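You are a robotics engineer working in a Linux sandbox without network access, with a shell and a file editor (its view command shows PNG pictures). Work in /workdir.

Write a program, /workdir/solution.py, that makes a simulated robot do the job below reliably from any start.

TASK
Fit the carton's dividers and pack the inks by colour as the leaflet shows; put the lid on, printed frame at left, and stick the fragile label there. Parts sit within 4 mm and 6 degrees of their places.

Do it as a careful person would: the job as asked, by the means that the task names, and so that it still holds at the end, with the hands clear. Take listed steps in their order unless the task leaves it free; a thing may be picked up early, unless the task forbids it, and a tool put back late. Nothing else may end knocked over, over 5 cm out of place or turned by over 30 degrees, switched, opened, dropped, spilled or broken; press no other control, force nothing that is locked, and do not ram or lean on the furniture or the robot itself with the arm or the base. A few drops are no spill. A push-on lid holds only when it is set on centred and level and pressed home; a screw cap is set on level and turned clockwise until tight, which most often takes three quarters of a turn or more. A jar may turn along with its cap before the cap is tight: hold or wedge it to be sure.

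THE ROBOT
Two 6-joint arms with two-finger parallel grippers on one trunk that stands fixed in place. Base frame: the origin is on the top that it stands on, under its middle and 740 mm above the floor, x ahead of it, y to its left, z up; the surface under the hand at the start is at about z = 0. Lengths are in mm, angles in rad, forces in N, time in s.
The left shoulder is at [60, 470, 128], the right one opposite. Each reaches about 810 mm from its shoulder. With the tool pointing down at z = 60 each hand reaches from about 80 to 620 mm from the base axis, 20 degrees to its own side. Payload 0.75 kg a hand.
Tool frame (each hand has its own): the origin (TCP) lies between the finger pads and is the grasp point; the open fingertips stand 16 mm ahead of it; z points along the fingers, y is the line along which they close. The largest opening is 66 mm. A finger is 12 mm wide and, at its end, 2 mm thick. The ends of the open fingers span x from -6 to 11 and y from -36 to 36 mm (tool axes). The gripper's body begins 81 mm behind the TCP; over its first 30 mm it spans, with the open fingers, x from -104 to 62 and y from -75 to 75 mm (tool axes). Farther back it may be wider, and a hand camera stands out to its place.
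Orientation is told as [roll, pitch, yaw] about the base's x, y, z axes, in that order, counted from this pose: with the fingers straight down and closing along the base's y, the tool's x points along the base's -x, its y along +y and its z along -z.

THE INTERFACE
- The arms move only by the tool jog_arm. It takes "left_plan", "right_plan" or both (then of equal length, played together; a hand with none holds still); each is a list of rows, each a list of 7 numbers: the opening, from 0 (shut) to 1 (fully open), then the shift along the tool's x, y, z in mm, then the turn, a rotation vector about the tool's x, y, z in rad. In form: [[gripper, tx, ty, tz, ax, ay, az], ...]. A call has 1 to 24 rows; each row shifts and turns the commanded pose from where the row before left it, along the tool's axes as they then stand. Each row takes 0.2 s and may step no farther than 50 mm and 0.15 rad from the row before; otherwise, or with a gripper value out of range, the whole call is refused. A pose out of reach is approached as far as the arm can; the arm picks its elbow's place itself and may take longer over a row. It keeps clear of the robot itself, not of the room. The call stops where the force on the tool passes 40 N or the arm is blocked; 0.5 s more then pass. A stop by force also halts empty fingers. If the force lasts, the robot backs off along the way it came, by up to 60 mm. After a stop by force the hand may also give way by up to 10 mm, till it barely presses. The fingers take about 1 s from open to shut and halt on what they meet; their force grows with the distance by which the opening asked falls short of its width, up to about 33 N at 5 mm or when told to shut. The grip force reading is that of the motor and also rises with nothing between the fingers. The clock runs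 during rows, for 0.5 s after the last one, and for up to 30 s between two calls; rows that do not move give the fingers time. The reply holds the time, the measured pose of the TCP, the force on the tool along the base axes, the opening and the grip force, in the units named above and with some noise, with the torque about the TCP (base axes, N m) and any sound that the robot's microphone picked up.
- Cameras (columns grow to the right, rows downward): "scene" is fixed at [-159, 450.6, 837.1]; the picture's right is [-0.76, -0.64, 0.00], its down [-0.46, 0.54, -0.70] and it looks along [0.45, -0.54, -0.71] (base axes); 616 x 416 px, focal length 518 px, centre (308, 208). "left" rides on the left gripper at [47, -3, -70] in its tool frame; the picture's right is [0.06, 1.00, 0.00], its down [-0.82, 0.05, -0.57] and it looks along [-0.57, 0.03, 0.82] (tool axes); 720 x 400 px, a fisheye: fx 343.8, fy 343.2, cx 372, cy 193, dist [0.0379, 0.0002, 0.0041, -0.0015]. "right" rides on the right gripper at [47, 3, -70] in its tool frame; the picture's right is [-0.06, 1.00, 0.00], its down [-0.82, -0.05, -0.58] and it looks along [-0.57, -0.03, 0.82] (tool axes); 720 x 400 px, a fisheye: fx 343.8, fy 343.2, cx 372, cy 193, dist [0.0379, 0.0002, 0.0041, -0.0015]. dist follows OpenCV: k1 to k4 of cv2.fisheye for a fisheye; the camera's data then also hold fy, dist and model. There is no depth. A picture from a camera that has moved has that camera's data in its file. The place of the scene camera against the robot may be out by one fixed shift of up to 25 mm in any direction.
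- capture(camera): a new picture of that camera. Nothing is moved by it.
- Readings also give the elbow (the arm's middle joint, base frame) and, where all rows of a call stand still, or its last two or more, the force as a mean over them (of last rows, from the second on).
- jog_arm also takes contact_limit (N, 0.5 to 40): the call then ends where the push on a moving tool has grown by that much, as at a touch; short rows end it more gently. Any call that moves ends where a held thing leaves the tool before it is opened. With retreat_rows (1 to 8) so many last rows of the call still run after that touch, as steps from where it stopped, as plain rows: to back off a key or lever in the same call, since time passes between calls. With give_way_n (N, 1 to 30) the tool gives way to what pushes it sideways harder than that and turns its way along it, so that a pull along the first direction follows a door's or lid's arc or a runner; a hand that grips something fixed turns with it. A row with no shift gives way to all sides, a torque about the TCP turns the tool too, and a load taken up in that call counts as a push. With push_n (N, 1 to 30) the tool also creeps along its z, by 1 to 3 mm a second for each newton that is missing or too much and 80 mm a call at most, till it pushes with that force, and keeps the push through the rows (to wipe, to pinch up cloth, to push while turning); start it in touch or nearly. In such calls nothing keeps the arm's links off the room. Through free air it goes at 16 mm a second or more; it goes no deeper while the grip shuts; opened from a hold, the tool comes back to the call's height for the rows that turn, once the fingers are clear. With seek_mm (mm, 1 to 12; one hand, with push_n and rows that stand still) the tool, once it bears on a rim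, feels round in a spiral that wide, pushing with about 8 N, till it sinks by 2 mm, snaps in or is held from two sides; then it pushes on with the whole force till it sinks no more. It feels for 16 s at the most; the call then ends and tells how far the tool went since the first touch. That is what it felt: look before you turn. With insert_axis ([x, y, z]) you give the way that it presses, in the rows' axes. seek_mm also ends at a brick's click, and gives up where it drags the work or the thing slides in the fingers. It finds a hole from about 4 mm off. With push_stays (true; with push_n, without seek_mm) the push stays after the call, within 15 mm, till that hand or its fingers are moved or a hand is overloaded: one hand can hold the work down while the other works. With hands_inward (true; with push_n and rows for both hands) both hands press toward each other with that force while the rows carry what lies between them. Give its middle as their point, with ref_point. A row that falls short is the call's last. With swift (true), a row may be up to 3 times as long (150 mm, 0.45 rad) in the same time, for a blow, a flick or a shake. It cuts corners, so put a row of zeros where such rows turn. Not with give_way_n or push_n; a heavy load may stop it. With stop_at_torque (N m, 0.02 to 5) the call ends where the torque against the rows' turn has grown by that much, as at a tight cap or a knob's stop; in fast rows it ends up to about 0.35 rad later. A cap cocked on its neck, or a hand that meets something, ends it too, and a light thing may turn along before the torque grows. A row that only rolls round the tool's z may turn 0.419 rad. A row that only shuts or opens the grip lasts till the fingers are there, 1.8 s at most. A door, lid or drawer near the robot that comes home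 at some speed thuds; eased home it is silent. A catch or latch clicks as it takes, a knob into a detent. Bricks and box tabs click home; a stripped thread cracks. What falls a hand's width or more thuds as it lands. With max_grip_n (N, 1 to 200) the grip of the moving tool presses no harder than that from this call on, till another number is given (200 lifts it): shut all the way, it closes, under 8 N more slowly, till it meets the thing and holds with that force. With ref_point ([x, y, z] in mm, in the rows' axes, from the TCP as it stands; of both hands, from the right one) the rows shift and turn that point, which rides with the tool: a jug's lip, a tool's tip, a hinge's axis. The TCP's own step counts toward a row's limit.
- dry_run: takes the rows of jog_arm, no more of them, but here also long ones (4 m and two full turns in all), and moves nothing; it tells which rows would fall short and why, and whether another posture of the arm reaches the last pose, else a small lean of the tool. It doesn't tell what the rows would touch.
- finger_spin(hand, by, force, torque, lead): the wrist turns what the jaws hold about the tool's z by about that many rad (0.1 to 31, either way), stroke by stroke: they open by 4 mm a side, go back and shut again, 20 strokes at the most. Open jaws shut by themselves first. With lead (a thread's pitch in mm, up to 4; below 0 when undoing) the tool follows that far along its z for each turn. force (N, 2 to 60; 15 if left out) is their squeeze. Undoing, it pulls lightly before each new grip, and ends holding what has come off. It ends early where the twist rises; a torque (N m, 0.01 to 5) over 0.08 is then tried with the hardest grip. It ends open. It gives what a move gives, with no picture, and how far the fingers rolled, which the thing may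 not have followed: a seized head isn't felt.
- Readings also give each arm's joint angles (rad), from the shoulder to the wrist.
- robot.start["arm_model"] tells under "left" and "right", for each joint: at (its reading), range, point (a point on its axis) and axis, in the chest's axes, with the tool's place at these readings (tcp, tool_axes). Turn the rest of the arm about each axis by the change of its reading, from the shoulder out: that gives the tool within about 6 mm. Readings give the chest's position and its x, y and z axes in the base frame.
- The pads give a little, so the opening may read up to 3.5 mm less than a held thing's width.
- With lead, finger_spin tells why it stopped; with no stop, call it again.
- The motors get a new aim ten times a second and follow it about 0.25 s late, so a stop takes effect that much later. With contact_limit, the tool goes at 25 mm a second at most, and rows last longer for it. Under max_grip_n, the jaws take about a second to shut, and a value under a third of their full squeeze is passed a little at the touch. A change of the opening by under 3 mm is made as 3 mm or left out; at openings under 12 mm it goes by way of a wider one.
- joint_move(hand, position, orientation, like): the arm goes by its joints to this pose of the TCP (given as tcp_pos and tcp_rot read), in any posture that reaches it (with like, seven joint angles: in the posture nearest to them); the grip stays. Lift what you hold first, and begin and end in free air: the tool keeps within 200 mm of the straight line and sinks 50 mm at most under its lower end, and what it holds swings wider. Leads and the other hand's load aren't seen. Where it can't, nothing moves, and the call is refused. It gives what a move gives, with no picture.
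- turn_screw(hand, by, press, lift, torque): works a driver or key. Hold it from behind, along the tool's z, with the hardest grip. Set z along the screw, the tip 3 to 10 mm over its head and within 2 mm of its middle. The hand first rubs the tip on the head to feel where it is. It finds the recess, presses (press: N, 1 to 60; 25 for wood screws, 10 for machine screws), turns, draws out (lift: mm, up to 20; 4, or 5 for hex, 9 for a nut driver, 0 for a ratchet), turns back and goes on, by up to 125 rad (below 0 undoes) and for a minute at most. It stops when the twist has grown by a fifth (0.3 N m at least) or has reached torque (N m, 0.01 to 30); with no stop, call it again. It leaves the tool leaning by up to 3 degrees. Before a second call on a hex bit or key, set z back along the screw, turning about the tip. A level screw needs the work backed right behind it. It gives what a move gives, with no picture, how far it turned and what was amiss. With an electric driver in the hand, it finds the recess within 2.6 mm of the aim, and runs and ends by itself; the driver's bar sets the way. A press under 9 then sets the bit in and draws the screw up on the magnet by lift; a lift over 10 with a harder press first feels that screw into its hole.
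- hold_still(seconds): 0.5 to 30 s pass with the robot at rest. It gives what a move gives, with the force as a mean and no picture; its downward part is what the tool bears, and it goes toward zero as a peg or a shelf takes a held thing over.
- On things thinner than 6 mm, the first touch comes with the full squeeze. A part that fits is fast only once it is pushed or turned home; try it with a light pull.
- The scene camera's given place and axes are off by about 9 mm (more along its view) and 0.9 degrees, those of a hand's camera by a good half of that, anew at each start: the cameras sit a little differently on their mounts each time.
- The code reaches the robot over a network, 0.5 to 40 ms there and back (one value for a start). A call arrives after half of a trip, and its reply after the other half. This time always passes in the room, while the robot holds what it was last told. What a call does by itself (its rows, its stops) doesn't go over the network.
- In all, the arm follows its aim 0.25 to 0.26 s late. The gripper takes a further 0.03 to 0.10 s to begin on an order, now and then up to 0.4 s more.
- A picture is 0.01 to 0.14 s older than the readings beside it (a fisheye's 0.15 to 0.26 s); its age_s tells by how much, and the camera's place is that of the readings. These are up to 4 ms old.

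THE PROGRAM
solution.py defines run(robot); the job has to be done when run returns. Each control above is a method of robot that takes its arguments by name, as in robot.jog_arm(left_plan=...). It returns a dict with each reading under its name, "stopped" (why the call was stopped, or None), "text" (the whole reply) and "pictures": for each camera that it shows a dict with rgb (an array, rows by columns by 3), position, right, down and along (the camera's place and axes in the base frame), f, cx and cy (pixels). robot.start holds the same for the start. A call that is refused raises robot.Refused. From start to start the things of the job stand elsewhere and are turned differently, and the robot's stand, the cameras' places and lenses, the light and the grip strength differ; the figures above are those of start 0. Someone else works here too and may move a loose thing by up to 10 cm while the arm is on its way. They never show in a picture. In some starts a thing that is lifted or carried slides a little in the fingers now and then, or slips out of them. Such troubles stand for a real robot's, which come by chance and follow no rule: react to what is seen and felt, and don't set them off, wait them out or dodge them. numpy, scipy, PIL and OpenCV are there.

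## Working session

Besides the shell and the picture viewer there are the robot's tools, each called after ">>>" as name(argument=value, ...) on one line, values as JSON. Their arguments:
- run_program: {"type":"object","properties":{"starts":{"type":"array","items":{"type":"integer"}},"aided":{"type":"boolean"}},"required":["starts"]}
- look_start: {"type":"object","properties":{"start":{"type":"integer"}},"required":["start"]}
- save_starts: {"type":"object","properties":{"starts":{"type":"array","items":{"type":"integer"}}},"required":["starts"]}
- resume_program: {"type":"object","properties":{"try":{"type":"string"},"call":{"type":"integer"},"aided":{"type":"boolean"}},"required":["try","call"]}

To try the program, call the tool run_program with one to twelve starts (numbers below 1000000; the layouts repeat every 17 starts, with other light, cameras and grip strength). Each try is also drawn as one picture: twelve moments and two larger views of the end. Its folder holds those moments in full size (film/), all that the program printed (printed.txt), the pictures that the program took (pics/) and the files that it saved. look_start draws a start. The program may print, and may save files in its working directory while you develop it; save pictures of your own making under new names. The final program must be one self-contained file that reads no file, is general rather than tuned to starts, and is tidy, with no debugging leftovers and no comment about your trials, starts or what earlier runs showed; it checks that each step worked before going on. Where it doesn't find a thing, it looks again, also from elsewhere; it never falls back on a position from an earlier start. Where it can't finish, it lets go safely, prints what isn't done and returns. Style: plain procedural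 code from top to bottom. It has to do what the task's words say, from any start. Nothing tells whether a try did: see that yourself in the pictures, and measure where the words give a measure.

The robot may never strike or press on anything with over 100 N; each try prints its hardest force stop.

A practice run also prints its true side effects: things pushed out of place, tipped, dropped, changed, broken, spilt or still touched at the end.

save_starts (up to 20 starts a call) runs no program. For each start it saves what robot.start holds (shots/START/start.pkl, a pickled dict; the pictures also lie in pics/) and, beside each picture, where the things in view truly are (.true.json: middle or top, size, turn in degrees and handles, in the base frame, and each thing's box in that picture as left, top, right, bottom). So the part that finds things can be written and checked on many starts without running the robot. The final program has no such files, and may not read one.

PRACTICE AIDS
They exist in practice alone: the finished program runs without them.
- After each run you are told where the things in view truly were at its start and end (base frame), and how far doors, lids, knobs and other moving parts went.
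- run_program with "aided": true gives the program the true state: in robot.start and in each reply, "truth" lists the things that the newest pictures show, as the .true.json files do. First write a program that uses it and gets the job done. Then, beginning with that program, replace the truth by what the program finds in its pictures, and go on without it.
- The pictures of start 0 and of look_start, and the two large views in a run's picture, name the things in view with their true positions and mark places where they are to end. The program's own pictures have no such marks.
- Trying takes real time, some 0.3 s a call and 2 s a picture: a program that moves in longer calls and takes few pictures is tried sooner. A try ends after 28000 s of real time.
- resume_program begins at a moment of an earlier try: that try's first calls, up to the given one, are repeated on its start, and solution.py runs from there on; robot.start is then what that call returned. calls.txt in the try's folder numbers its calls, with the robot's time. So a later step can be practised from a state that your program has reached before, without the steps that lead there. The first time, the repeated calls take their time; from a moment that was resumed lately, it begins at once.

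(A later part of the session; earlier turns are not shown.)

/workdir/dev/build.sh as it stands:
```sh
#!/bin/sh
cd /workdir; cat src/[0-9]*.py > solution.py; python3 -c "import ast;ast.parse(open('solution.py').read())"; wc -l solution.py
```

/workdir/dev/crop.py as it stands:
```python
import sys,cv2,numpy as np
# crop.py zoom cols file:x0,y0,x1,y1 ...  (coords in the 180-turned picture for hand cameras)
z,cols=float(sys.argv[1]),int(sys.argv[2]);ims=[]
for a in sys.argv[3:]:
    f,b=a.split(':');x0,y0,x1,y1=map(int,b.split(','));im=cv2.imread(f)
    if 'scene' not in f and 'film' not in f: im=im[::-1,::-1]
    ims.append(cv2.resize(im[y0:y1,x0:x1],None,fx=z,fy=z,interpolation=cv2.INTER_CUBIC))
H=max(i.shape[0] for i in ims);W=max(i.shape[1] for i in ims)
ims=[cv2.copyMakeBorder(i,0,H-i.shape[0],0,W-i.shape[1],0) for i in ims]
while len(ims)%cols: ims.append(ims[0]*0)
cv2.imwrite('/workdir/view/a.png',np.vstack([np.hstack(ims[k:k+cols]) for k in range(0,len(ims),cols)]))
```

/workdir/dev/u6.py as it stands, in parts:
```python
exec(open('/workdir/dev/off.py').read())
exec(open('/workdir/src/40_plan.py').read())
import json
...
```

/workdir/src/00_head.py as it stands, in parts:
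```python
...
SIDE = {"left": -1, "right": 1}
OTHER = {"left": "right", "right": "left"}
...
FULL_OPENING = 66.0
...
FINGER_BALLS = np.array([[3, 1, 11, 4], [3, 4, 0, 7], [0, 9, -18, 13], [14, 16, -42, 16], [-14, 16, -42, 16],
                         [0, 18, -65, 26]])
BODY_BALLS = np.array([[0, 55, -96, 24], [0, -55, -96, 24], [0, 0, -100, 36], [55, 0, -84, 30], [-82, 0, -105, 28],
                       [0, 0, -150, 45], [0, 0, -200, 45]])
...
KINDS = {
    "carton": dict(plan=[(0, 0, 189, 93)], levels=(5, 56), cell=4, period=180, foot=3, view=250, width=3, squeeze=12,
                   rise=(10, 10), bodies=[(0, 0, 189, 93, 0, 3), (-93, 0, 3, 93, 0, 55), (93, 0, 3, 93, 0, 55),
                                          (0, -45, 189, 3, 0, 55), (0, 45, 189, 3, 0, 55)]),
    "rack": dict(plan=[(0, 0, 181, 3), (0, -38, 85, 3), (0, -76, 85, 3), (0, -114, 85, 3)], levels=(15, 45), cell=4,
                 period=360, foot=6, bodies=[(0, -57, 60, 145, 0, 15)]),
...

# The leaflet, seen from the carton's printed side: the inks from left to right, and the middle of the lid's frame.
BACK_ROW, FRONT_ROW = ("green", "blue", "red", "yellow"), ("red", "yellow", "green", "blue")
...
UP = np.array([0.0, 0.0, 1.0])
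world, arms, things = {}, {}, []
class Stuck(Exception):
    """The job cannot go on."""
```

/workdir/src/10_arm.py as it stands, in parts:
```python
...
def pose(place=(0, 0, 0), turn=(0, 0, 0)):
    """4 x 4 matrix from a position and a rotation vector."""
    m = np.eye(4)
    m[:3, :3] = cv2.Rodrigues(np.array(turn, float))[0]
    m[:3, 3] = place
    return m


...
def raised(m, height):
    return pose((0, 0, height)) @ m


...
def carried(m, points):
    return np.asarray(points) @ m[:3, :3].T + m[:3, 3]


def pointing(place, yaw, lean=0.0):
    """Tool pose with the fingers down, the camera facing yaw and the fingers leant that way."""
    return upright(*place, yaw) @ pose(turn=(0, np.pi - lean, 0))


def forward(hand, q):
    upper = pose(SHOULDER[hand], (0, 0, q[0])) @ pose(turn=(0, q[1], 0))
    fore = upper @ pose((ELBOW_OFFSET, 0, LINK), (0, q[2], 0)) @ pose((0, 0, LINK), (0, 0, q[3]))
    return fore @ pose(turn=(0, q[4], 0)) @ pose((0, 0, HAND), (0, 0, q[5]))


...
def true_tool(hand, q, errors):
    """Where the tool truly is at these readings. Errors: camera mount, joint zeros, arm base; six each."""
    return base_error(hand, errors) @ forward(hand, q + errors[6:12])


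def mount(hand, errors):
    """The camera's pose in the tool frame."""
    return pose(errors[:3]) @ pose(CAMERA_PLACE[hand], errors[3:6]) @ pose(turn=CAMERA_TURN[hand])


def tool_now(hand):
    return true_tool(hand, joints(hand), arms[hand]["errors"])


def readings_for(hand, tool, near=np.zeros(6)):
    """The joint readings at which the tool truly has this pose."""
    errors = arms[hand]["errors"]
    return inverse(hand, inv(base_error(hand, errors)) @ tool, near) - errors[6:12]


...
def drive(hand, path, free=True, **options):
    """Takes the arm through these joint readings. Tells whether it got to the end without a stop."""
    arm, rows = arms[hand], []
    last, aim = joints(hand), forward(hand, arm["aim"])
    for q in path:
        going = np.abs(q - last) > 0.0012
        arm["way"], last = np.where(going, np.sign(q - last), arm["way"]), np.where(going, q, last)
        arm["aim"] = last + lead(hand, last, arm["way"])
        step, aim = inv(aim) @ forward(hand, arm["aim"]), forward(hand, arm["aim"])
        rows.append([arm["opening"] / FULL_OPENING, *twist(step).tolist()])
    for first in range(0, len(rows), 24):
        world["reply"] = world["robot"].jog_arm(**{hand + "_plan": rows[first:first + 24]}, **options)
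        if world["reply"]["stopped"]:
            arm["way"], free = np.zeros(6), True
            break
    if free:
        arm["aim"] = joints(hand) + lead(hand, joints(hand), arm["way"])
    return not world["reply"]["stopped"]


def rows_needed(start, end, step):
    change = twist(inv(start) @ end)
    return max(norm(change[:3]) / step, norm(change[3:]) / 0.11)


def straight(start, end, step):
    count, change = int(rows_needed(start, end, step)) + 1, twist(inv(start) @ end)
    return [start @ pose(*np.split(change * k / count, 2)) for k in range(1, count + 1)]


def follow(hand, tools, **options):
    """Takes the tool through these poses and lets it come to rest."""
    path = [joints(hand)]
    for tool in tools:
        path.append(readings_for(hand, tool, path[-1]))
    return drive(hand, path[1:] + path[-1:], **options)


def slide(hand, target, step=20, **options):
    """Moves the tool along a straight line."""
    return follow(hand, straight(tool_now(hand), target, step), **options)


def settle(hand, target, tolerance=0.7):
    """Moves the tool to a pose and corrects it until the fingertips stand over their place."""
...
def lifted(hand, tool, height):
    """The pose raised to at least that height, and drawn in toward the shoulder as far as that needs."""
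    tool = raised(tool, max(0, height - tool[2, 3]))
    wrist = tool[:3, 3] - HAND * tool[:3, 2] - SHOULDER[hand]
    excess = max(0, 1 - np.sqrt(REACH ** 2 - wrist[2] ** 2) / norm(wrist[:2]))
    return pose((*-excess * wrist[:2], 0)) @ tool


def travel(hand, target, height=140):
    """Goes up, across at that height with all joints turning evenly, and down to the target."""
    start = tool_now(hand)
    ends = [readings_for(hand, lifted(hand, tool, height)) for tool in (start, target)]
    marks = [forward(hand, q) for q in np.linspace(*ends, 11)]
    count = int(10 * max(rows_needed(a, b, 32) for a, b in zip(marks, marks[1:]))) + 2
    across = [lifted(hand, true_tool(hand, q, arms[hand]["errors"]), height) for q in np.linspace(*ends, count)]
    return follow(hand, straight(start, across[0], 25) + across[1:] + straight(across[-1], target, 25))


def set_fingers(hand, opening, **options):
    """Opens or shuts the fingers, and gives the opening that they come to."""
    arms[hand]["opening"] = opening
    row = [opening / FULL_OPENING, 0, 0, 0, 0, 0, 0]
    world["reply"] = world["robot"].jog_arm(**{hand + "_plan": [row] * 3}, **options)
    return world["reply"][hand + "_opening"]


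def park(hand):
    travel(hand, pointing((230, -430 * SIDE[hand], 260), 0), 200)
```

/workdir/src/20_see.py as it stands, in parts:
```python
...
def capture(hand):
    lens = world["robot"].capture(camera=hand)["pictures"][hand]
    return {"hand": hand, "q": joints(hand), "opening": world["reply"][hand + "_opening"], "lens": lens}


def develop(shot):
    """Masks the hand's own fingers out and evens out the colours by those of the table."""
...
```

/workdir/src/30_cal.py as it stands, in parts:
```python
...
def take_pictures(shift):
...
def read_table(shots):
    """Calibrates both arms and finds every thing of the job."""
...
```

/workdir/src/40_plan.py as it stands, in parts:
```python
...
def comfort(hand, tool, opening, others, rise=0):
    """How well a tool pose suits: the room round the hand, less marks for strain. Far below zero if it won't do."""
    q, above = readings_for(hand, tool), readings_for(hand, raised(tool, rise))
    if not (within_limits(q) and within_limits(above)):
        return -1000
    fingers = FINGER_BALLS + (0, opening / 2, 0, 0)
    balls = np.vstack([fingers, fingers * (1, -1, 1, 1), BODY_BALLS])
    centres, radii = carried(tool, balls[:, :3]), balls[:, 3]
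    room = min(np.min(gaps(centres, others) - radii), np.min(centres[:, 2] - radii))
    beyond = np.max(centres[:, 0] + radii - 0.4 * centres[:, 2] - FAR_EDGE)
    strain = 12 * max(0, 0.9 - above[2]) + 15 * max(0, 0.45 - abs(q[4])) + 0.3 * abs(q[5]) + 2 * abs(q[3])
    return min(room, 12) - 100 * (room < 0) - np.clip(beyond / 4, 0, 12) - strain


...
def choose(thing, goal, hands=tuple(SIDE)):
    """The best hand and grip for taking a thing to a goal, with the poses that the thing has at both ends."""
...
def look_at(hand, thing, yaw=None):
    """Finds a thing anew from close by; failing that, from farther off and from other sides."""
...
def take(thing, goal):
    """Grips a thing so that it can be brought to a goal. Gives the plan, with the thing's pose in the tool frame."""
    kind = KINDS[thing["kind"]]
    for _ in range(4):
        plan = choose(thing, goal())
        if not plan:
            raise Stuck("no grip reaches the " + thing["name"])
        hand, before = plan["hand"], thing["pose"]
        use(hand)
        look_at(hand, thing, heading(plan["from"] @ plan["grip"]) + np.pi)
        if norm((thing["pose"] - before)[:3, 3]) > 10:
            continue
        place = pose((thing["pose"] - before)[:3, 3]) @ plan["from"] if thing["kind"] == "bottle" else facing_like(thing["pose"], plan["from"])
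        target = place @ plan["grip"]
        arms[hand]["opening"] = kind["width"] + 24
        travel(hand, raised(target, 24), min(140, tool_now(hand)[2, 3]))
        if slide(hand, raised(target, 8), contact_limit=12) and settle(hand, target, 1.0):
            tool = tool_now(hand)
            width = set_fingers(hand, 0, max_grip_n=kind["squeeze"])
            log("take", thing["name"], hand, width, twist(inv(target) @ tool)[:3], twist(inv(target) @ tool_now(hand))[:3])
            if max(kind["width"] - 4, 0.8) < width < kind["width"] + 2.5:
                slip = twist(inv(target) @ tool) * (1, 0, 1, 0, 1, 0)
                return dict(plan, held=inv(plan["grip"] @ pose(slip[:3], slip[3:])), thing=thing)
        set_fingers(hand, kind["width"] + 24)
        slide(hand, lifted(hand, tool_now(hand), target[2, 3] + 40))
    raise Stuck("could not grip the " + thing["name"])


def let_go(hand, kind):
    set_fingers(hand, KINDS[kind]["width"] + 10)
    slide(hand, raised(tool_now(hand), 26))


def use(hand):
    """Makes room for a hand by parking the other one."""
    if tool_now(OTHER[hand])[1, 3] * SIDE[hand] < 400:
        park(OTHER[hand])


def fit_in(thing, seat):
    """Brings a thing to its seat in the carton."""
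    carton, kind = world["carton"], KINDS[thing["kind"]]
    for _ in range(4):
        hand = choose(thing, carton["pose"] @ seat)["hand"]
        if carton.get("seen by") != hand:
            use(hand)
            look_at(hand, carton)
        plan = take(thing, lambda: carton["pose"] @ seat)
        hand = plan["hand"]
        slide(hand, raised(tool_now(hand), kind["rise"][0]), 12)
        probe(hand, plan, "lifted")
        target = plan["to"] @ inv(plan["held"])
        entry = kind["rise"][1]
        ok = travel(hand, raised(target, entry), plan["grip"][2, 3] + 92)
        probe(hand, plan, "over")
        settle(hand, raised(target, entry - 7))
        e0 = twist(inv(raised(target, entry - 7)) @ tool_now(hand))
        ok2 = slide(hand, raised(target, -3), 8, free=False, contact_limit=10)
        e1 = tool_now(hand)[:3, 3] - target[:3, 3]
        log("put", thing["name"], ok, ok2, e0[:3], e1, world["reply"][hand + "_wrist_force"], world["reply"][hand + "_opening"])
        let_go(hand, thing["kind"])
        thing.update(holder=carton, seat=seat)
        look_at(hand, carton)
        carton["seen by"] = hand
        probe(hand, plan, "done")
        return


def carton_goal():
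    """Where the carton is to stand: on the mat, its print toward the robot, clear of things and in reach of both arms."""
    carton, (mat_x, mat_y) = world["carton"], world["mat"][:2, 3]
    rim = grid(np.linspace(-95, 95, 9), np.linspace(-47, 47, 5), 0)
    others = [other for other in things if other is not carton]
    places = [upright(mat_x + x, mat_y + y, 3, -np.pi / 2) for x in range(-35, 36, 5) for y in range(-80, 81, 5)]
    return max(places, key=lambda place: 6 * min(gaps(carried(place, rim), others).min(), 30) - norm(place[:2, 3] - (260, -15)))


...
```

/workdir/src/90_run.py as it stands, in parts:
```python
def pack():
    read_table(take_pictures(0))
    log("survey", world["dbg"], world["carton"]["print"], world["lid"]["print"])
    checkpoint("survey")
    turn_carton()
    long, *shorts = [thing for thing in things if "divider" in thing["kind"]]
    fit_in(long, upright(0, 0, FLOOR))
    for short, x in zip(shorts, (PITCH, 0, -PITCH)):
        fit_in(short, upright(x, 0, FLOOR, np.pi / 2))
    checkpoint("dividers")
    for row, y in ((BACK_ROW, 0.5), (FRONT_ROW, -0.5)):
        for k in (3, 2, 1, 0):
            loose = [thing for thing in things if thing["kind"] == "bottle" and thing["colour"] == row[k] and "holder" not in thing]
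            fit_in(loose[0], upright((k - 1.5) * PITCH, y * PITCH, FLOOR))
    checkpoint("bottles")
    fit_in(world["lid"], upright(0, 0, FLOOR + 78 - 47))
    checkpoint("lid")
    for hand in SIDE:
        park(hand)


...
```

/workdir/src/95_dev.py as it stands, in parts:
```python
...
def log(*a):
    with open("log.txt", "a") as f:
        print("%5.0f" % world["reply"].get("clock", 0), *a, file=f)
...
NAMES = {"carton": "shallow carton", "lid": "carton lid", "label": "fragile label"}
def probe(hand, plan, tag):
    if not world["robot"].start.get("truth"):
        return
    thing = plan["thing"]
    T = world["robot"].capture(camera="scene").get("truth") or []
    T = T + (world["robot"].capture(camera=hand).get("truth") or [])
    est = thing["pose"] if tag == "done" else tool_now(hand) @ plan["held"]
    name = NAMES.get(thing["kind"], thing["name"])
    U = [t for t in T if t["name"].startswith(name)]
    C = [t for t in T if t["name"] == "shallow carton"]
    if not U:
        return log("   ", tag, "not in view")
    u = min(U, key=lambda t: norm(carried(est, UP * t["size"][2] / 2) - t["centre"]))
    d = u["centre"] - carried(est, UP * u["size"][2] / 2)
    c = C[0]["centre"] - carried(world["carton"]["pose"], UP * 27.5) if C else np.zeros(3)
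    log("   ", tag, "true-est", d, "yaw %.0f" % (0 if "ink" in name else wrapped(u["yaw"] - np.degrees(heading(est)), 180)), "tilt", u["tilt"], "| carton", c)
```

View /workdir/view/a.png

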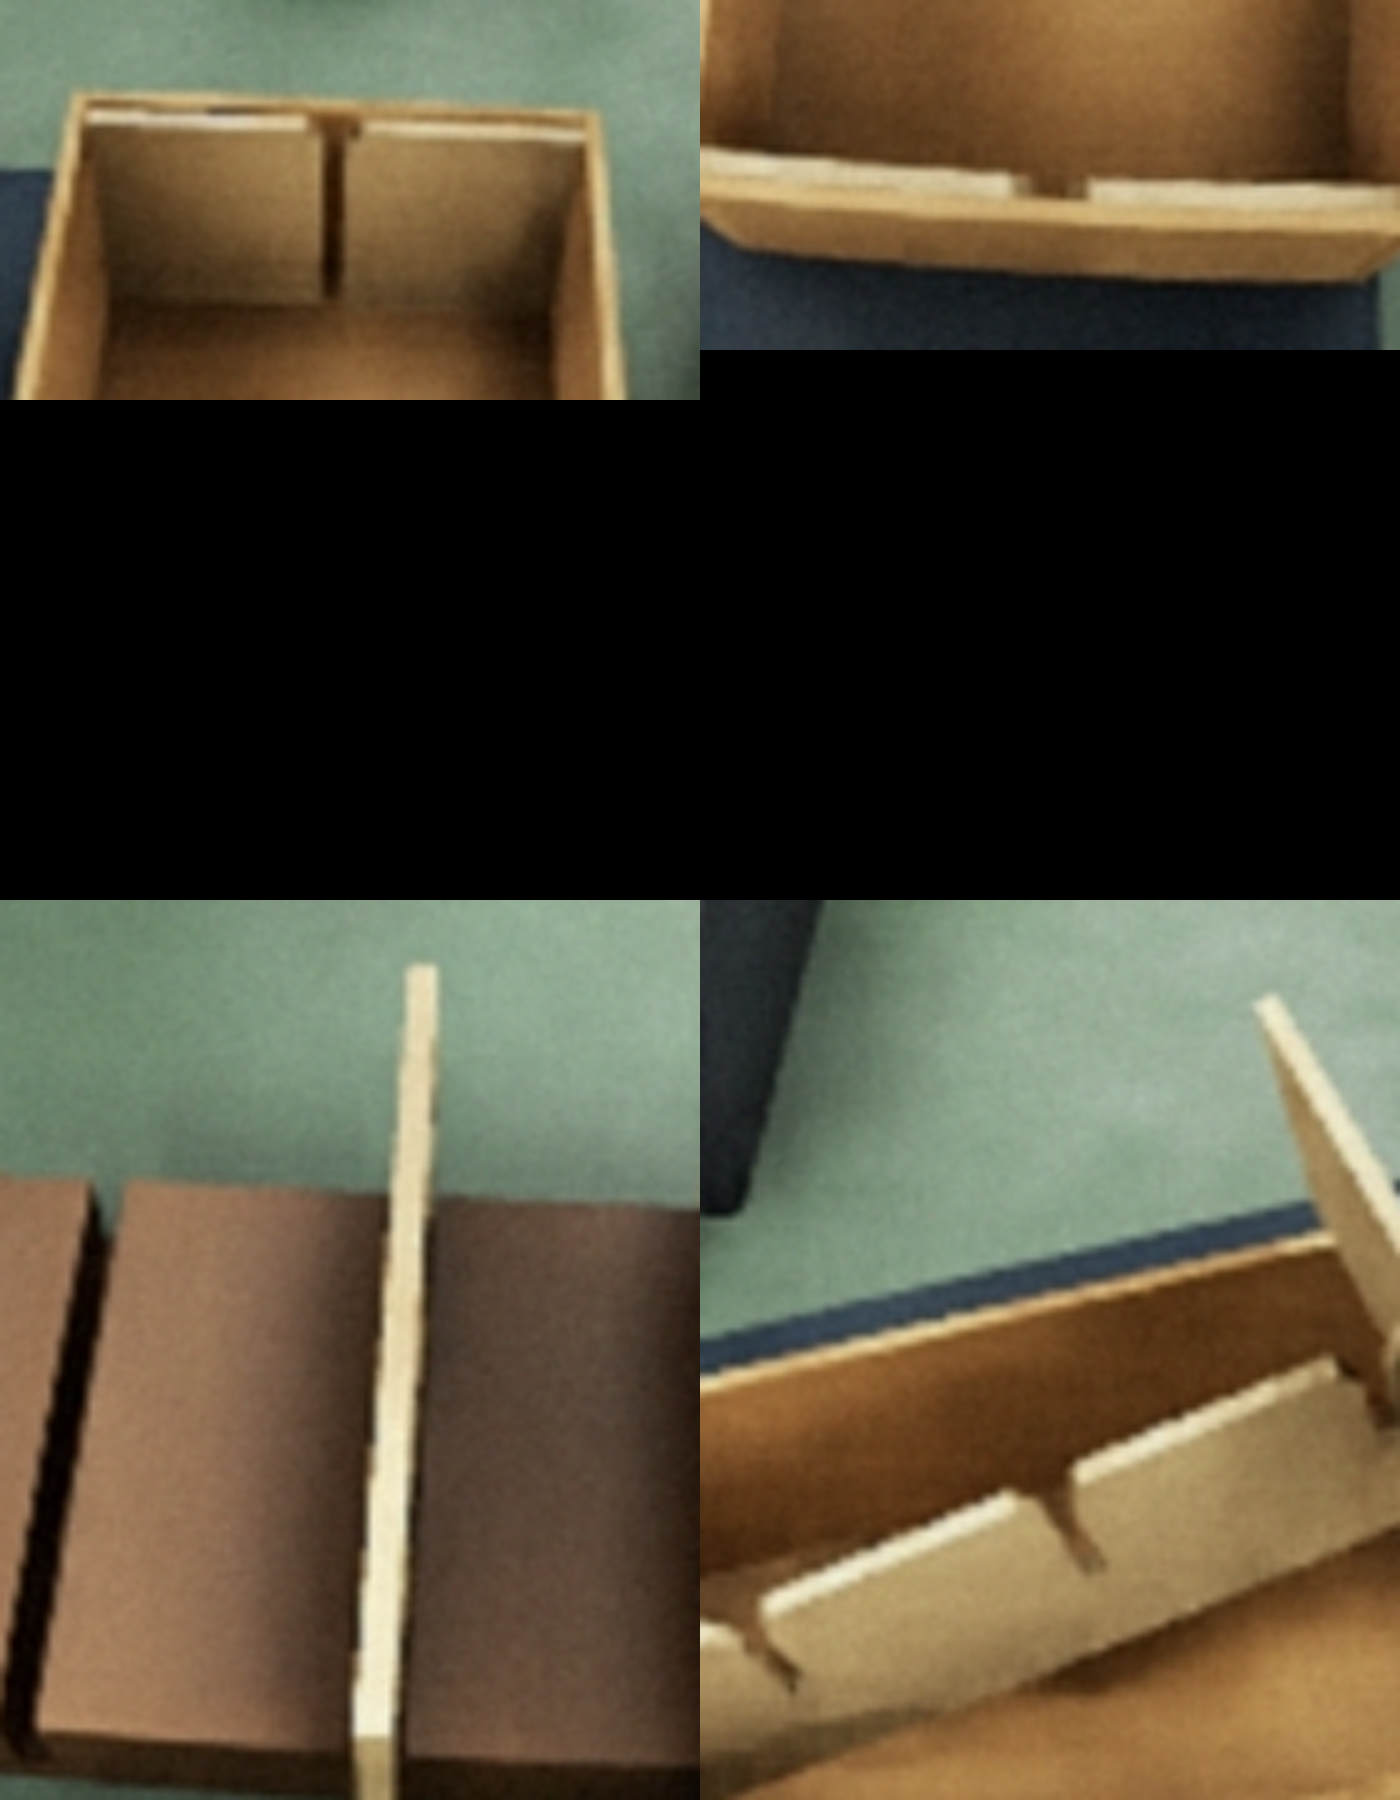

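```bash
cd /workdir
python3 - <<'E'
import re
s=open('src/10_arm.py').read()
a=s.index('def travel(');b=s.index('def set_fingers')
s=s[:a]+'''def hand_balls(tool, opening=FULL_OPENING):
    """Centres and radii of balls that hold the hand."""
    fingers = FINGER_BALLS + (0, opening / 2, 0, 0)
    balls = np.vstack([fingers, fingers * (1, -1, 1, 1), BODY_BALLS])
    return carried(tool, balls[:, :3]), balls[:, 3]


def hand_gap(tool, other_tool):
    (centres, radii), (other_centres, _) = hand_balls(tool), hand_balls(other_tool)
    return np.min(norm(centres[:, None] - other_centres, axis=2) - radii[:, None] - radii)


def travel(hand, target, height=140, make_way=True):
    """Goes up, across at that height with all joints turning evenly, and down. The other hand makes way."""
    start = tool_now(hand)
    ends = [readings_for(hand, lifted(hand, tool, height)) for tool in (start, target)]
    marks = [forward(hand, q) for q in np.linspace(*ends, 11)]
    count = int(10 * max(rows_needed(a, b, 32) for a, b in zip(marks, marks[1:]))) + 2
    across = [lifted(hand, true_tool(hand, q, arms[hand]["errors"]), height) for q in np.linspace(*ends, count)]
    tools, other_tool = straight(start, across[0], 25) + across[1:] + straight(across[-1], target, 25), tool_now(OTHER[hand])
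    if make_way and min(hand_gap(tool, other_tool) for tool in tools) < 30:
        park(OTHER[hand])
    return follow(hand, tools)


'''+s[b:]
s=s.replace("260), 0), 200)","260), 0), 200, make_way=False)")
s=s.replace('''        if world["reply"]["stopped"]:
''','''        if world["reply"]["stopped"]:
            log("      STOP", hand, world["reply"]["stopped"][:150])
''')
open('src/10_arm.py','w').write(s)

s=open('src/00_head.py').read()
s=s.replace('''# The leaflet,''','''# The way into a seat: shift along the thing, height and tilt. Dividers go in with one end first.
WAY_IN = {"long divider": [(0, 84, 0.2), (0, 46, 0.2), (-2.5, 47, 0.07), (-2.5, 40, 0)],
          "short divider": [(2.5, 74, 0.2), (2.5, 53, 0.2), (-2.5, 50, 0.15), (-2.5, 44, 0)],
          "bottle": [(0, 66, 0), (0, 55, 0), (0, 40, 0)],
          "lid": [(0, 62, 0), (0, 28, 0), (0, 15, 0)]}

# The leaflet,''')
open('src/00_head.py','w').write(s)

s=open('src/40_plan.py').read()
s=s.replace('''    fingers = FINGER_BALLS + (0, opening / 2, 0, 0)
    balls = np.vstack([fingers, fingers * (1, -1, 1, 1), BODY_BALLS])
    centres, radii = carried(tool, balls[:, :3]), balls[:, 3]
''','''    centres, radii = hand_balls(tool, opening)
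''')
a=s.index('def use(');b=s.index('def carton_goal')
s=s[:a]+'''def watch(hand, point):
    """Takes a picture of what the other hand holds at that point."""
    def mark(tool):
        return comfort(hand, tool, FULL_OPENING, things, 10) + min(0, hand_gap(tool, tool_now(OTHER[hand])) - 40)
    seen = carried(mount(hand, arms[hand]["errors"]), 290 * np.array([0, -0.1, 1]))
    posts = [pointing(point, SIDE[hand] * turn, lean) @ pose(-seen) for turn in (1.0, 1.2, 1.4, 1.7, 2.0) for lean in (0.5, 0.35)]
    post = posts[np.argmax([mark(tool) - k for k, tool in enumerate(posts)])]
    arms[hand]["opening"] = FULL_OPENING
    if rows_needed(tool_now(hand), post, 25) > 1:
        travel(hand, post, make_way=False)
    return develop(capture(hand))


def fit_in(thing, seat):
    """Brings a thing to its seat in the carton."""
    carton, kind = world["carton"], KINDS[thing["kind"]]
    for _ in range(4):
        hand = choose(thing, carton["pose"] @ seat)["hand"]
        if carton.get("seen by") != hand:
            look_at(hand, carton)
        plan = take(thing, lambda: carton["pose"] @ seat)
        hand = plan["hand"]
        slide(hand, raised(tool_now(hand), kind["rise"][0]), 12)
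        way = [plan["to"] @ pose((x, 0, z), (0, -tilt, 0)) @ inv(plan["held"]) for x, z, tilt in WAY_IN[thing["kind"]]]
        target = plan["to"] @ inv(plan["held"])
        ok = travel(hand, way[0], plan["grip"][2, 3] + 104)
        shot = watch(OTHER[hand], carried(carton["pose"], UP * 60))
        probe(hand, plan, "over", shot)
        first = way[1] if thing["kind"] in ("bottle", "lid") else way[0]
        settle(hand, first)
        e0 = (tool_now(hand) @ plan["held"] - first @ plan["held"])[:3, 3]
        way = [tool_now(hand)] + way[2 if first is way[1] else 1:]
        ok2 = follow(hand, [tool for a, b in zip(way, way[1:]) for tool in straight(a, b, 5)], free=False, contact_limit=10)
        e2 = (tool_now(hand) @ plan["held"] - way[-1] @ plan["held"])[:3, 3]
        probe(hand, plan, "entered", capture(OTHER[hand]))
        ok3 = ok2 and follow(hand, straight(way[-1], raised(target, -4), 8), free=False, contact_limit=10)
        e1 = tool_now(hand)[:3, 3] - target[:3, 3]
        log("put", thing["name"], ok, ok2, ok3, e0, e2, e1, world["reply"][hand + "_wrist_force"], world["reply"][hand + "_opening"])
        if e1[2] > 12:
            raise Stuck("could not seat the " + thing["name"])
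        let_go(hand, thing["kind"])
        thing.update(holder=carton, seat=seat)
        look_at(hand, carton)
        carton["seen by"] = hand
        probe(hand, plan, "done")
        return


'''+s[b:]
s=s.replace('''        use(hand)
        look_at(hand, thing, heading''','''        look_at(hand, thing, heading''')
s=s.replace('''> 10:
            continue''','''> 10:
            log("MOVED", thing["name"], before[:2, 3], thing["pose"][:2, 3])
            continue''')
s=s.replace('''    probe(hand, plan, "lifted")
''','')
open('src/40_plan.py','w').write(s)

s=open('src/90_run.py').read()
s=s.replace('''    read_table(take_pictures(0))
''','''    shots = take_pictures(0)
    dump("survey", shots)
    read_table(shots)
''')
open('src/90_run.py','w').write(s)

s=open('src/95_dev.py').read()
s=s.replace('def probe(hand, plan, tag):','''def dump(name, data):
    if name == "survey":
        data = {"shots": [dict(s, pic=s["lens"]) for s in data], "truth": world["robot"].start.get("truth")}
    pickle.dump(data, open(("data" if name == "survey" else name) + ".pkl", "wb"))
def probe(hand, plan, tag, shot=None):''')
s=s.replace('''    T = T + (world["robot"].capture(camera=hand).get("truth") or [])
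''','''    if shot:
        world["calls"] += 1
        dump("watch%02d" % world["calls"], dict(shot={k: v for k, v in shot.items() if k not in ("image", "free")}, tag=tag, arms=arms, things=things, plan=plan, tool=tool_now(hand), truth=T))
''')
open('src/95_dev.py','w').write(s)
E
sh dev/build.sh
```

```text
981 solution.py
```

>>> run_program(starts=[0,1,2,3,4,6], aided=true)

```text
start 0: the program ran to its end; ended at 82 s after 46 calls; force stops 0; side effects: none; picture: runs/011_start0/film.png
truly, at the start (base frame, mm): shallow carton middle [272.0, -87.0, 31.0], turned -169.0 degrees; long divider middle [372.0, 235.0, 29.0], turned -90.0 degrees; short divider middle [334.0, 235.0, 29.0], turned -90.0 degrees; short divider middle [296.0, 235.0, 29.0], turned -90.0 degrees; short divider middle [258.0, 235.0, 29.0], turned -90.0 degrees; red ink bottle middle [299.0, -437.0, 39.0], turned 81.0 degrees; yellow ink bottle middle [173.0, -299.0, 39.0], turned -73.0 degrees; green ink bottle middle [92.0, -43.0, 39.0], turned 1.0 degrees; blue ink bottle middle [489.0, -151.0, 39.0], turned -26.0 degrees; green ink bottle middle [281.0, -265.0, 39.0], turned 112.0 degrees; blue ink bottle middle [388.0, -255.0, 39.0], turned 129.0 degrees; red ink bottle middle [225.0, -364.0, 39.0], turned -95.0 degrees; yellow ink bottle middle [494.0, -350.0, 39.0], turned -168.0 degrees; carton lid middle [585.0, 292.0, 38.0], turned -162.0 degrees; fragile label middle [442.0, -12.0, 75.0], turned -86.0 degrees; corner post middle [515.0, 472.0, 50.0], turned -90.0 degrees
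truly, at the end (base frame, mm): shallow carton middle [272.0, -87.0, 31.0], turned -169.0 degrees; long divider middle [372.0, 235.0, 29.0], turned -90.0 degrees; short divider middle [334.0, 235.0, 29.0], turned -90.0 degrees; short divider middle [296.0, 235.0, 29.0], turned -90.0 degrees; short divider middle [258.0, 235.0, 29.0], turned -90.0 degrees; red ink bottle middle [299.0, -437.0, 39.0], turned 81.0 degrees; yellow ink bottle middle [173.0, -299.0, 39.0], turned -73.0 degrees; green ink bottle middle [92.0, -43.0, 39.0], turned 1.0 degrees; blue ink bottle middle [489.0, -151.0, 39.0], turned -26.0 degrees; green ink bottle middle [281.0, -265.0, 39.0], turned 112.0 degrees; blue ink bottle middle [388.0, -255.0, 39.0], turned 129.0 degrees; red ink bottle middle [225.0, -364.0, 39.0], turned -95.0 degrees; yellow ink bottle middle [494.0, -350.0, 39.0], turned -168.0 degrees; carton lid middle [585.0, 292.0, 38.0], turned -162.0 degrees; fragile label middle [442.0, -12.0, 75.0], turned -86.0 degrees
Not done: not found: lid

start 1: the program ran to its end; ended at 525 s after 342 calls; force stops 0; side effects: ink bottle0 is still touched; picture: runs/011_start1/film.png
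truly, at the start (base frame, mm): shallow carton middle [291.0, -7.0, 31.0], turned 85.0 degrees; long divider middle [372.0, 235.0, 29.0], turned -90.0 degrees; short divider middle [334.0, 235.0, 29.0], turned -90.0 degrees; short divider middle [296.0, 235.0, 29.0], turned -90.0 degrees; short divider middle [258.0, 235.0, 29.0], turned -90.0 degrees; red ink bottle middle [402.0, -421.0, 39.0], turned -113.0 degrees; yellow ink bottle middle [274.0, -386.0, 39.0], turned 161.0 degrees; green ink bottle middle [151.0, -188.0, 39.0], turned 105.0 degrees; blue ink bottle middle [214.0, -279.0, 39.0], turned 89.0 degrees; green ink bottle middle [152.0, -29.0, 39.0], turned 0.0 degrees; blue ink bottle middle [185.0, -106.0, 39.0], turned 136.0 degrees; red ink bottle middle [280.0, -236.0, 39.0], turned 72.0 degrees; yellow ink bottle middle [485.0, -241.0, 39.0], turned 177.0 degrees; carton lid middle [515.0, 334.0, 38.0], turned 109.0 degrees; fragile label middle [434.0, 69.0, 75.0], turned -110.0 degrees; label feeder middle [477.0, 54.0, 38.0], turned -110.0 degrees
truly, at the end (base frame, mm): shallow carton middle [282.0, -24.0, 30.0], turned -91.0 degrees; long divider middle [282.0, -24.0, 30.0], turned -91.0 degrees; short divider middle [281.0, -69.0, 30.0], turned -2.0 degrees; short divider middle [282.0, -24.0, 30.0], turned -3.0 degrees; short divider middle [283.0, 20.0, 30.0], turned -1.0 degrees; red ink bottle middle [261.0, 44.0, 80.0], turned -63.0 degrees; yellow ink bottle middle [262.0, 0.0, 46.0], turned -89.0 degrees; green ink bottle middle [308.0, 44.0, 46.0], turned 94.0 degrees; blue ink bottle middle [261.0, -89.0, 46.0], turned 58.0 degrees; green ink bottle middle [258.0, -43.0, 46.0], turned 50.0 degrees; blue ink bottle middle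 [305.0, -4.0, 46.0], turned 105.0 degrees; red ink bottle middle [305.0, -47.0, 46.0], turned 81.0 degrees; yellow ink bottle middle [302.0, -92.0, 46.0], turned -154.0 degrees; carton lid middle [515.0, 334.0, 38.0], turned 109.0 degrees; fragile label middle [434.0, 69.0, 75.0], turned -110.0 degrees; label feeder middle [477.0, 54.0, 38.0], turned -110.0 degrees
Not done: could not seat the red ink

start 2: the program ran to its end; ended at 162 s after 86 calls; force stops 0; side effects: ink long is still touched; picture: runs/011_start2/film.png
truly, at the start (base frame, mm): shallow carton middle [307.0, -188.0, 31.0], turned -166.0 degrees; long divider middle [372.0, 135.0, 29.0], turned -90.0 degrees; short divider middle [334.0, 135.0, 29.0], turned -90.0 degrees; short divider middle [296.0, 135.0, 29.0], turned -90.0 degrees; short divider middle [258.0, 135.0, 29.0], turned -90.0 degrees; red ink bottle middle [287.0, -421.0, 39.0], turned -151.0 degrees; yellow ink bottle middle [245.0, -500.0, 39.0], turned -158.0 degrees; green ink bottle middle [358.0, -421.0, 39.0], turned -98.0 degrees; blue ink bottle middle [506.0, -436.0, 39.0], turned 61.0 degrees; green ink bottle middle [507.0, -238.0, 39.0], turned 24.0 degrees; blue ink bottle middle [324.0, -343.0, 39.0], turned 92.0 degrees; red ink bottle middle [129.0, -315.0, 39.0], turned -104.0 degrees; yellow ink bottle middle [148.0, -130.0, 39.0], turned 62.0 degrees; carton lid middle [586.0, 238.0, 38.0], turned -29.0 degrees; fragile label middle [448.0, -122.0, 75.0], turned -89.0 degrees; foam corner middle [415.0, 463.0, 15.0], turned -90.0 degrees
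truly, at the end (base frame, mm): shallow carton middle [275.0, -40.0, 32.0], turned -88.0 degrees; long divider middle [277.0, -40.0, 67.0], turned 91.0 degrees; short divider middle [334.0, 135.0, 29.0], turned -90.0 degrees; short divider middle [296.0, 135.0, 29.0], turned -90.0 degrees; short divider middle [258.0, 135.0, 29.0], turned -90.0 degrees; red ink bottle middle [287.0, -421.0, 39.0], turned -151.0 degrees; yellow ink bottle middle [245.0, -500.0, 39.0], turned -158.0 degrees; green ink bottle middle [358.0, -421.0, 39.0], turned -98.0 degrees; blue ink bottle middle [506.0, -436.0, 39.0], turned 61.0 degrees; green ink bottle middle [507.0, -238.0, 39.0], turned 24.0 degrees; blue ink bottle middle [324.0, -343.0, 39.0], turned 92.0 degrees; red ink bottle middle [129.0, -315.0, 39.0], turned -104.0 degrees; yellow ink bottle middle [148.0, -130.0, 39.0], turned 62.0 degrees; carton lid middle [586.0, 238.0, 38.0], turned -29.0 degrees; fragile label middle [448.0, -122.0, 75.0], turned -89.0 degrees; label feeder middle [494.0, -121.0, 38.0], turned -89.0 degrees
Not done: could not seat the long divider

start 3: the program ran to its end; ended at 176 s after 97 calls; force stops 0; side effects: ink long is still touched; picture: runs/011_start3/film.png
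truly, at the start (base frame, mm): shallow carton middle [293.0, -61.0, 31.0], turned -90.0 degrees; long divider middle [372.0, 185.0, 29.0], turned -90.0 degrees; short divider middle [334.0, 185.0, 29.0], turned -90.0 degrees; short divider middle [296.0, 185.0, 29.0], turned -90.0 degrees; short divider middle [258.0, 185.0, 29.0], turned -90.0 degrees; red ink bottle middle [491.0, -440.0, 39.0], turned 173.0 degrees; yellow ink bottle middle [263.0, -238.0, 39.0], turned -87.0 degrees; green ink bottle middle [133.0, 11.0, 39.0], turned 43.0 degrees; blue ink bottle middle [497.0, -251.0, 39.0], turned -14.0 degrees; green ink bottle middle [431.0, 12.0, 39.0], turned 167.0 degrees; blue ink bottle middle [127.0, -90.0, 39.0], turned 119.0 degrees; red ink bottle middle [270.0, -521.0, 39.0], turned -148.0 degrees; yellow ink bottle middle [333.0, -339.0, 39.0], turned -23.0 degrees; carton lid middle [555.0, 230.0, 38.0], turned -98.0 degrees; fragile label middle [444.0, -133.0, 75.0], turned -82.0 degrees; label feeder middle [489.0, -127.0, 38.0], turned -82.0 degrees
truly, at the end (base frame, mm): shallow carton middle [271.0, -24.0, 31.0], turned -91.0 degrees; long divider middle [272.0, -26.0, 55.0], turned -91.0 degrees; short divider middle [334.0, 185.0, 29.0], turned -90.0 degrees; short divider middle [296.0, 185.0, 29.0], turned -90.0 degrees; short divider middle [258.0, 185.0, 29.0], turned -90.0 degrees; red ink bottle middle [491.0, -440.0, 39.0], turned 173.0 degrees; yellow ink bottle middle [263.0, -238.0, 39.0], turned -87.0 degrees; green ink bottle middle [133.0, 11.0, 39.0], turned 43.0 degrees; blue ink bottle middle [497.0, -251.0, 39.0], turned -14.0 degrees; green ink bottle middle [431.0, 12.0, 39.0], turned 167.0 degrees; blue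 ink bottle middle [127.0, -90.0, 39.0], turned 119.0 degrees; red ink bottle middle [270.0, -521.0, 39.0], turned -148.0 degrees; yellow ink bottle middle [333.0, -339.0, 39.0], turned -23.0 degrees; carton lid middle [555.0, 230.0, 38.0], turned -98.0 degrees; fragile label middle [444.0, -133.0, 75.0], turned -82.0 degrees; label feeder middle [489.0, -127.0, 38.0], turned -82.0 degrees
Not done: could not seat the long divider

start 4: the program ran to its end; ended at 623 s after 411 calls; force stops 0; side effects: none; picture: runs/011_start4/film.png
truly, at the start (base frame, mm): shallow carton middle [284.0, 28.0, 31.0], turned -165.0 degrees; long divider middle [372.0, 285.0, 29.0], turned -90.0 degrees; short divider middle [334.0, 285.0, 29.0], turned -90.0 degrees; short divider middle [296.0, 285.0, 29.0], turned -90.0 degrees; short divider middle [258.0, 285.0, 29.0], turned -90.0 degrees; red ink bottle middle [388.0, -250.0, 39.0], turned -117.0 degrees; yellow ink bottle middle [287.0, -162.0, 39.0], turned 123.0 degrees; green ink bottle middle [119.0, -17.0, 39.0], turned -29.0 degrees; blue ink bottle middle [450.0, -134.0, 39.0], turned 81.0 degrees; green ink bottle middle [477.0, 132.0, 39.0], turned -70.0 degrees; blue ink bottle middle [171.0, -109.0, 39.0], turned -1.0 degrees; red ink bottle middle [207.0, -271.0, 39.0], turned -163.0 degrees; yellow ink bottle middle [300.0, -368.0, 39.0], turned -92.0 degrees; carton lid middle [467.0, 335.0, 38.0], turned -91.0 degrees; fragile label middle [430.0, 12.0, 75.0], turned -92.0 degrees; label feeder middle [476.0, 10.0, 38.0], turned -92.0 degrees
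truly, at the end (base frame, mm): shallow carton middle [268.0, -17.0, 30.0], turned -91.0 degrees; carton lid middle [268.0, -17.0, 74.0], turned -91.0 degrees; fragile label middle [430.0, 12.0, 75.0], turned -92.0 degrees; label feeder middle [476.0, 10.0, 38.0], turned -92.0 degrees
Not done: lost sight of the carton

start 6: the program ran to its end; ended at 271 s after 157 calls; force stops 0; side effects: ink short2 is still touched; picture: runs/011_start6/film.png
truly, at the start (base frame, mm): shallow carton middle [303.0, 29.0, 31.0], turned -89.0 degrees; long divider middle [372.0, 285.0, 29.0], turned -90.0 degrees; short divider middle [334.0, 285.0, 29.0], turned -90.0 degrees; short divider middle [296.0, 285.0, 29.0], turned -90.0 degrees; short divider middle [258.0, 285.0, 29.0], turned -90.0 degrees; red ink bottle middle [99.0, -68.0, 39.0], turned 129.0 degrees; yellow ink bottle middle [335.0, -409.0, 39.0], turned -72.0 degrees; green ink bottle middle [126.0, -341.0, 39.0], turned 16.0 degrees; blue ink bottle middle [155.0, -150.0, 39.0], turned 163.0 degrees; green ink bottle middle [290.0, -185.0, 39.0], turned 127.0 degrees; blue ink bottle middle [477.0, -235.0, 39.0], turned 21.0 degrees; red ink bottle middle [179.0, -89.0, 39.0], turned 7.0 degrees; yellow ink bottle middle [372.0, -201.0, 39.0], turned 105.0 degrees; carton lid middle [467.0, 273.0, 38.0], turned -87.0 degrees; fragile label middle [430.0, -6.0, 75.0], turned -86.0 degrees; label feeder middle [476.0, -2.0, 38.0], turned -86.0 degrees
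truly, at the end (base frame, mm): shallow carton middle [276.0, -16.0, 31.0], turned -91.0 degrees; long divider middle [276.0, -16.0, 30.0], turned -91.0 degrees; short divider middle [275.0, -61.0, 30.0], turned 0.0 degrees; short divider middle [276.0, -16.0, 30.0], turned 0.0 degrees; short divider middle [277.0, 24.0, 52.0], turned -1.0 degrees; red ink bottle middle [99.0, -68.0, 39.0], turned 129.0 degrees; yellow ink bottle middle [335.0, -409.0, 39.0], turned -72.0 degrees; green ink bottle middle [126.0, -341.0, 39.0], turned 16.0 degrees; blue ink bottle middle [155.0, -150.0, 39.0], turned 163.0 degrees; green ink bottle middle [290.0, -185.0, 39.0], turned 127.0 degrees; blue ink bottle middle [477.0, -235.0, 39.0], turned 21.0 degrees; red ink bottle middle [179.0, -89.0, 39.0], turned 7.0 degrees; yellow ink bottle middle [372.0, -201.0, 39.0], turned 105.0 degrees; carton lid middle [467.0, 273.0, 38.0], turned -87.0 degrees; fragile label middle [430.0, -6.0, 75.0], turned -86.0 degrees; label feeder middle [476.0, -2.0, 38.0], turned -86.0 degrees
Not done: could not seat the short divider
```

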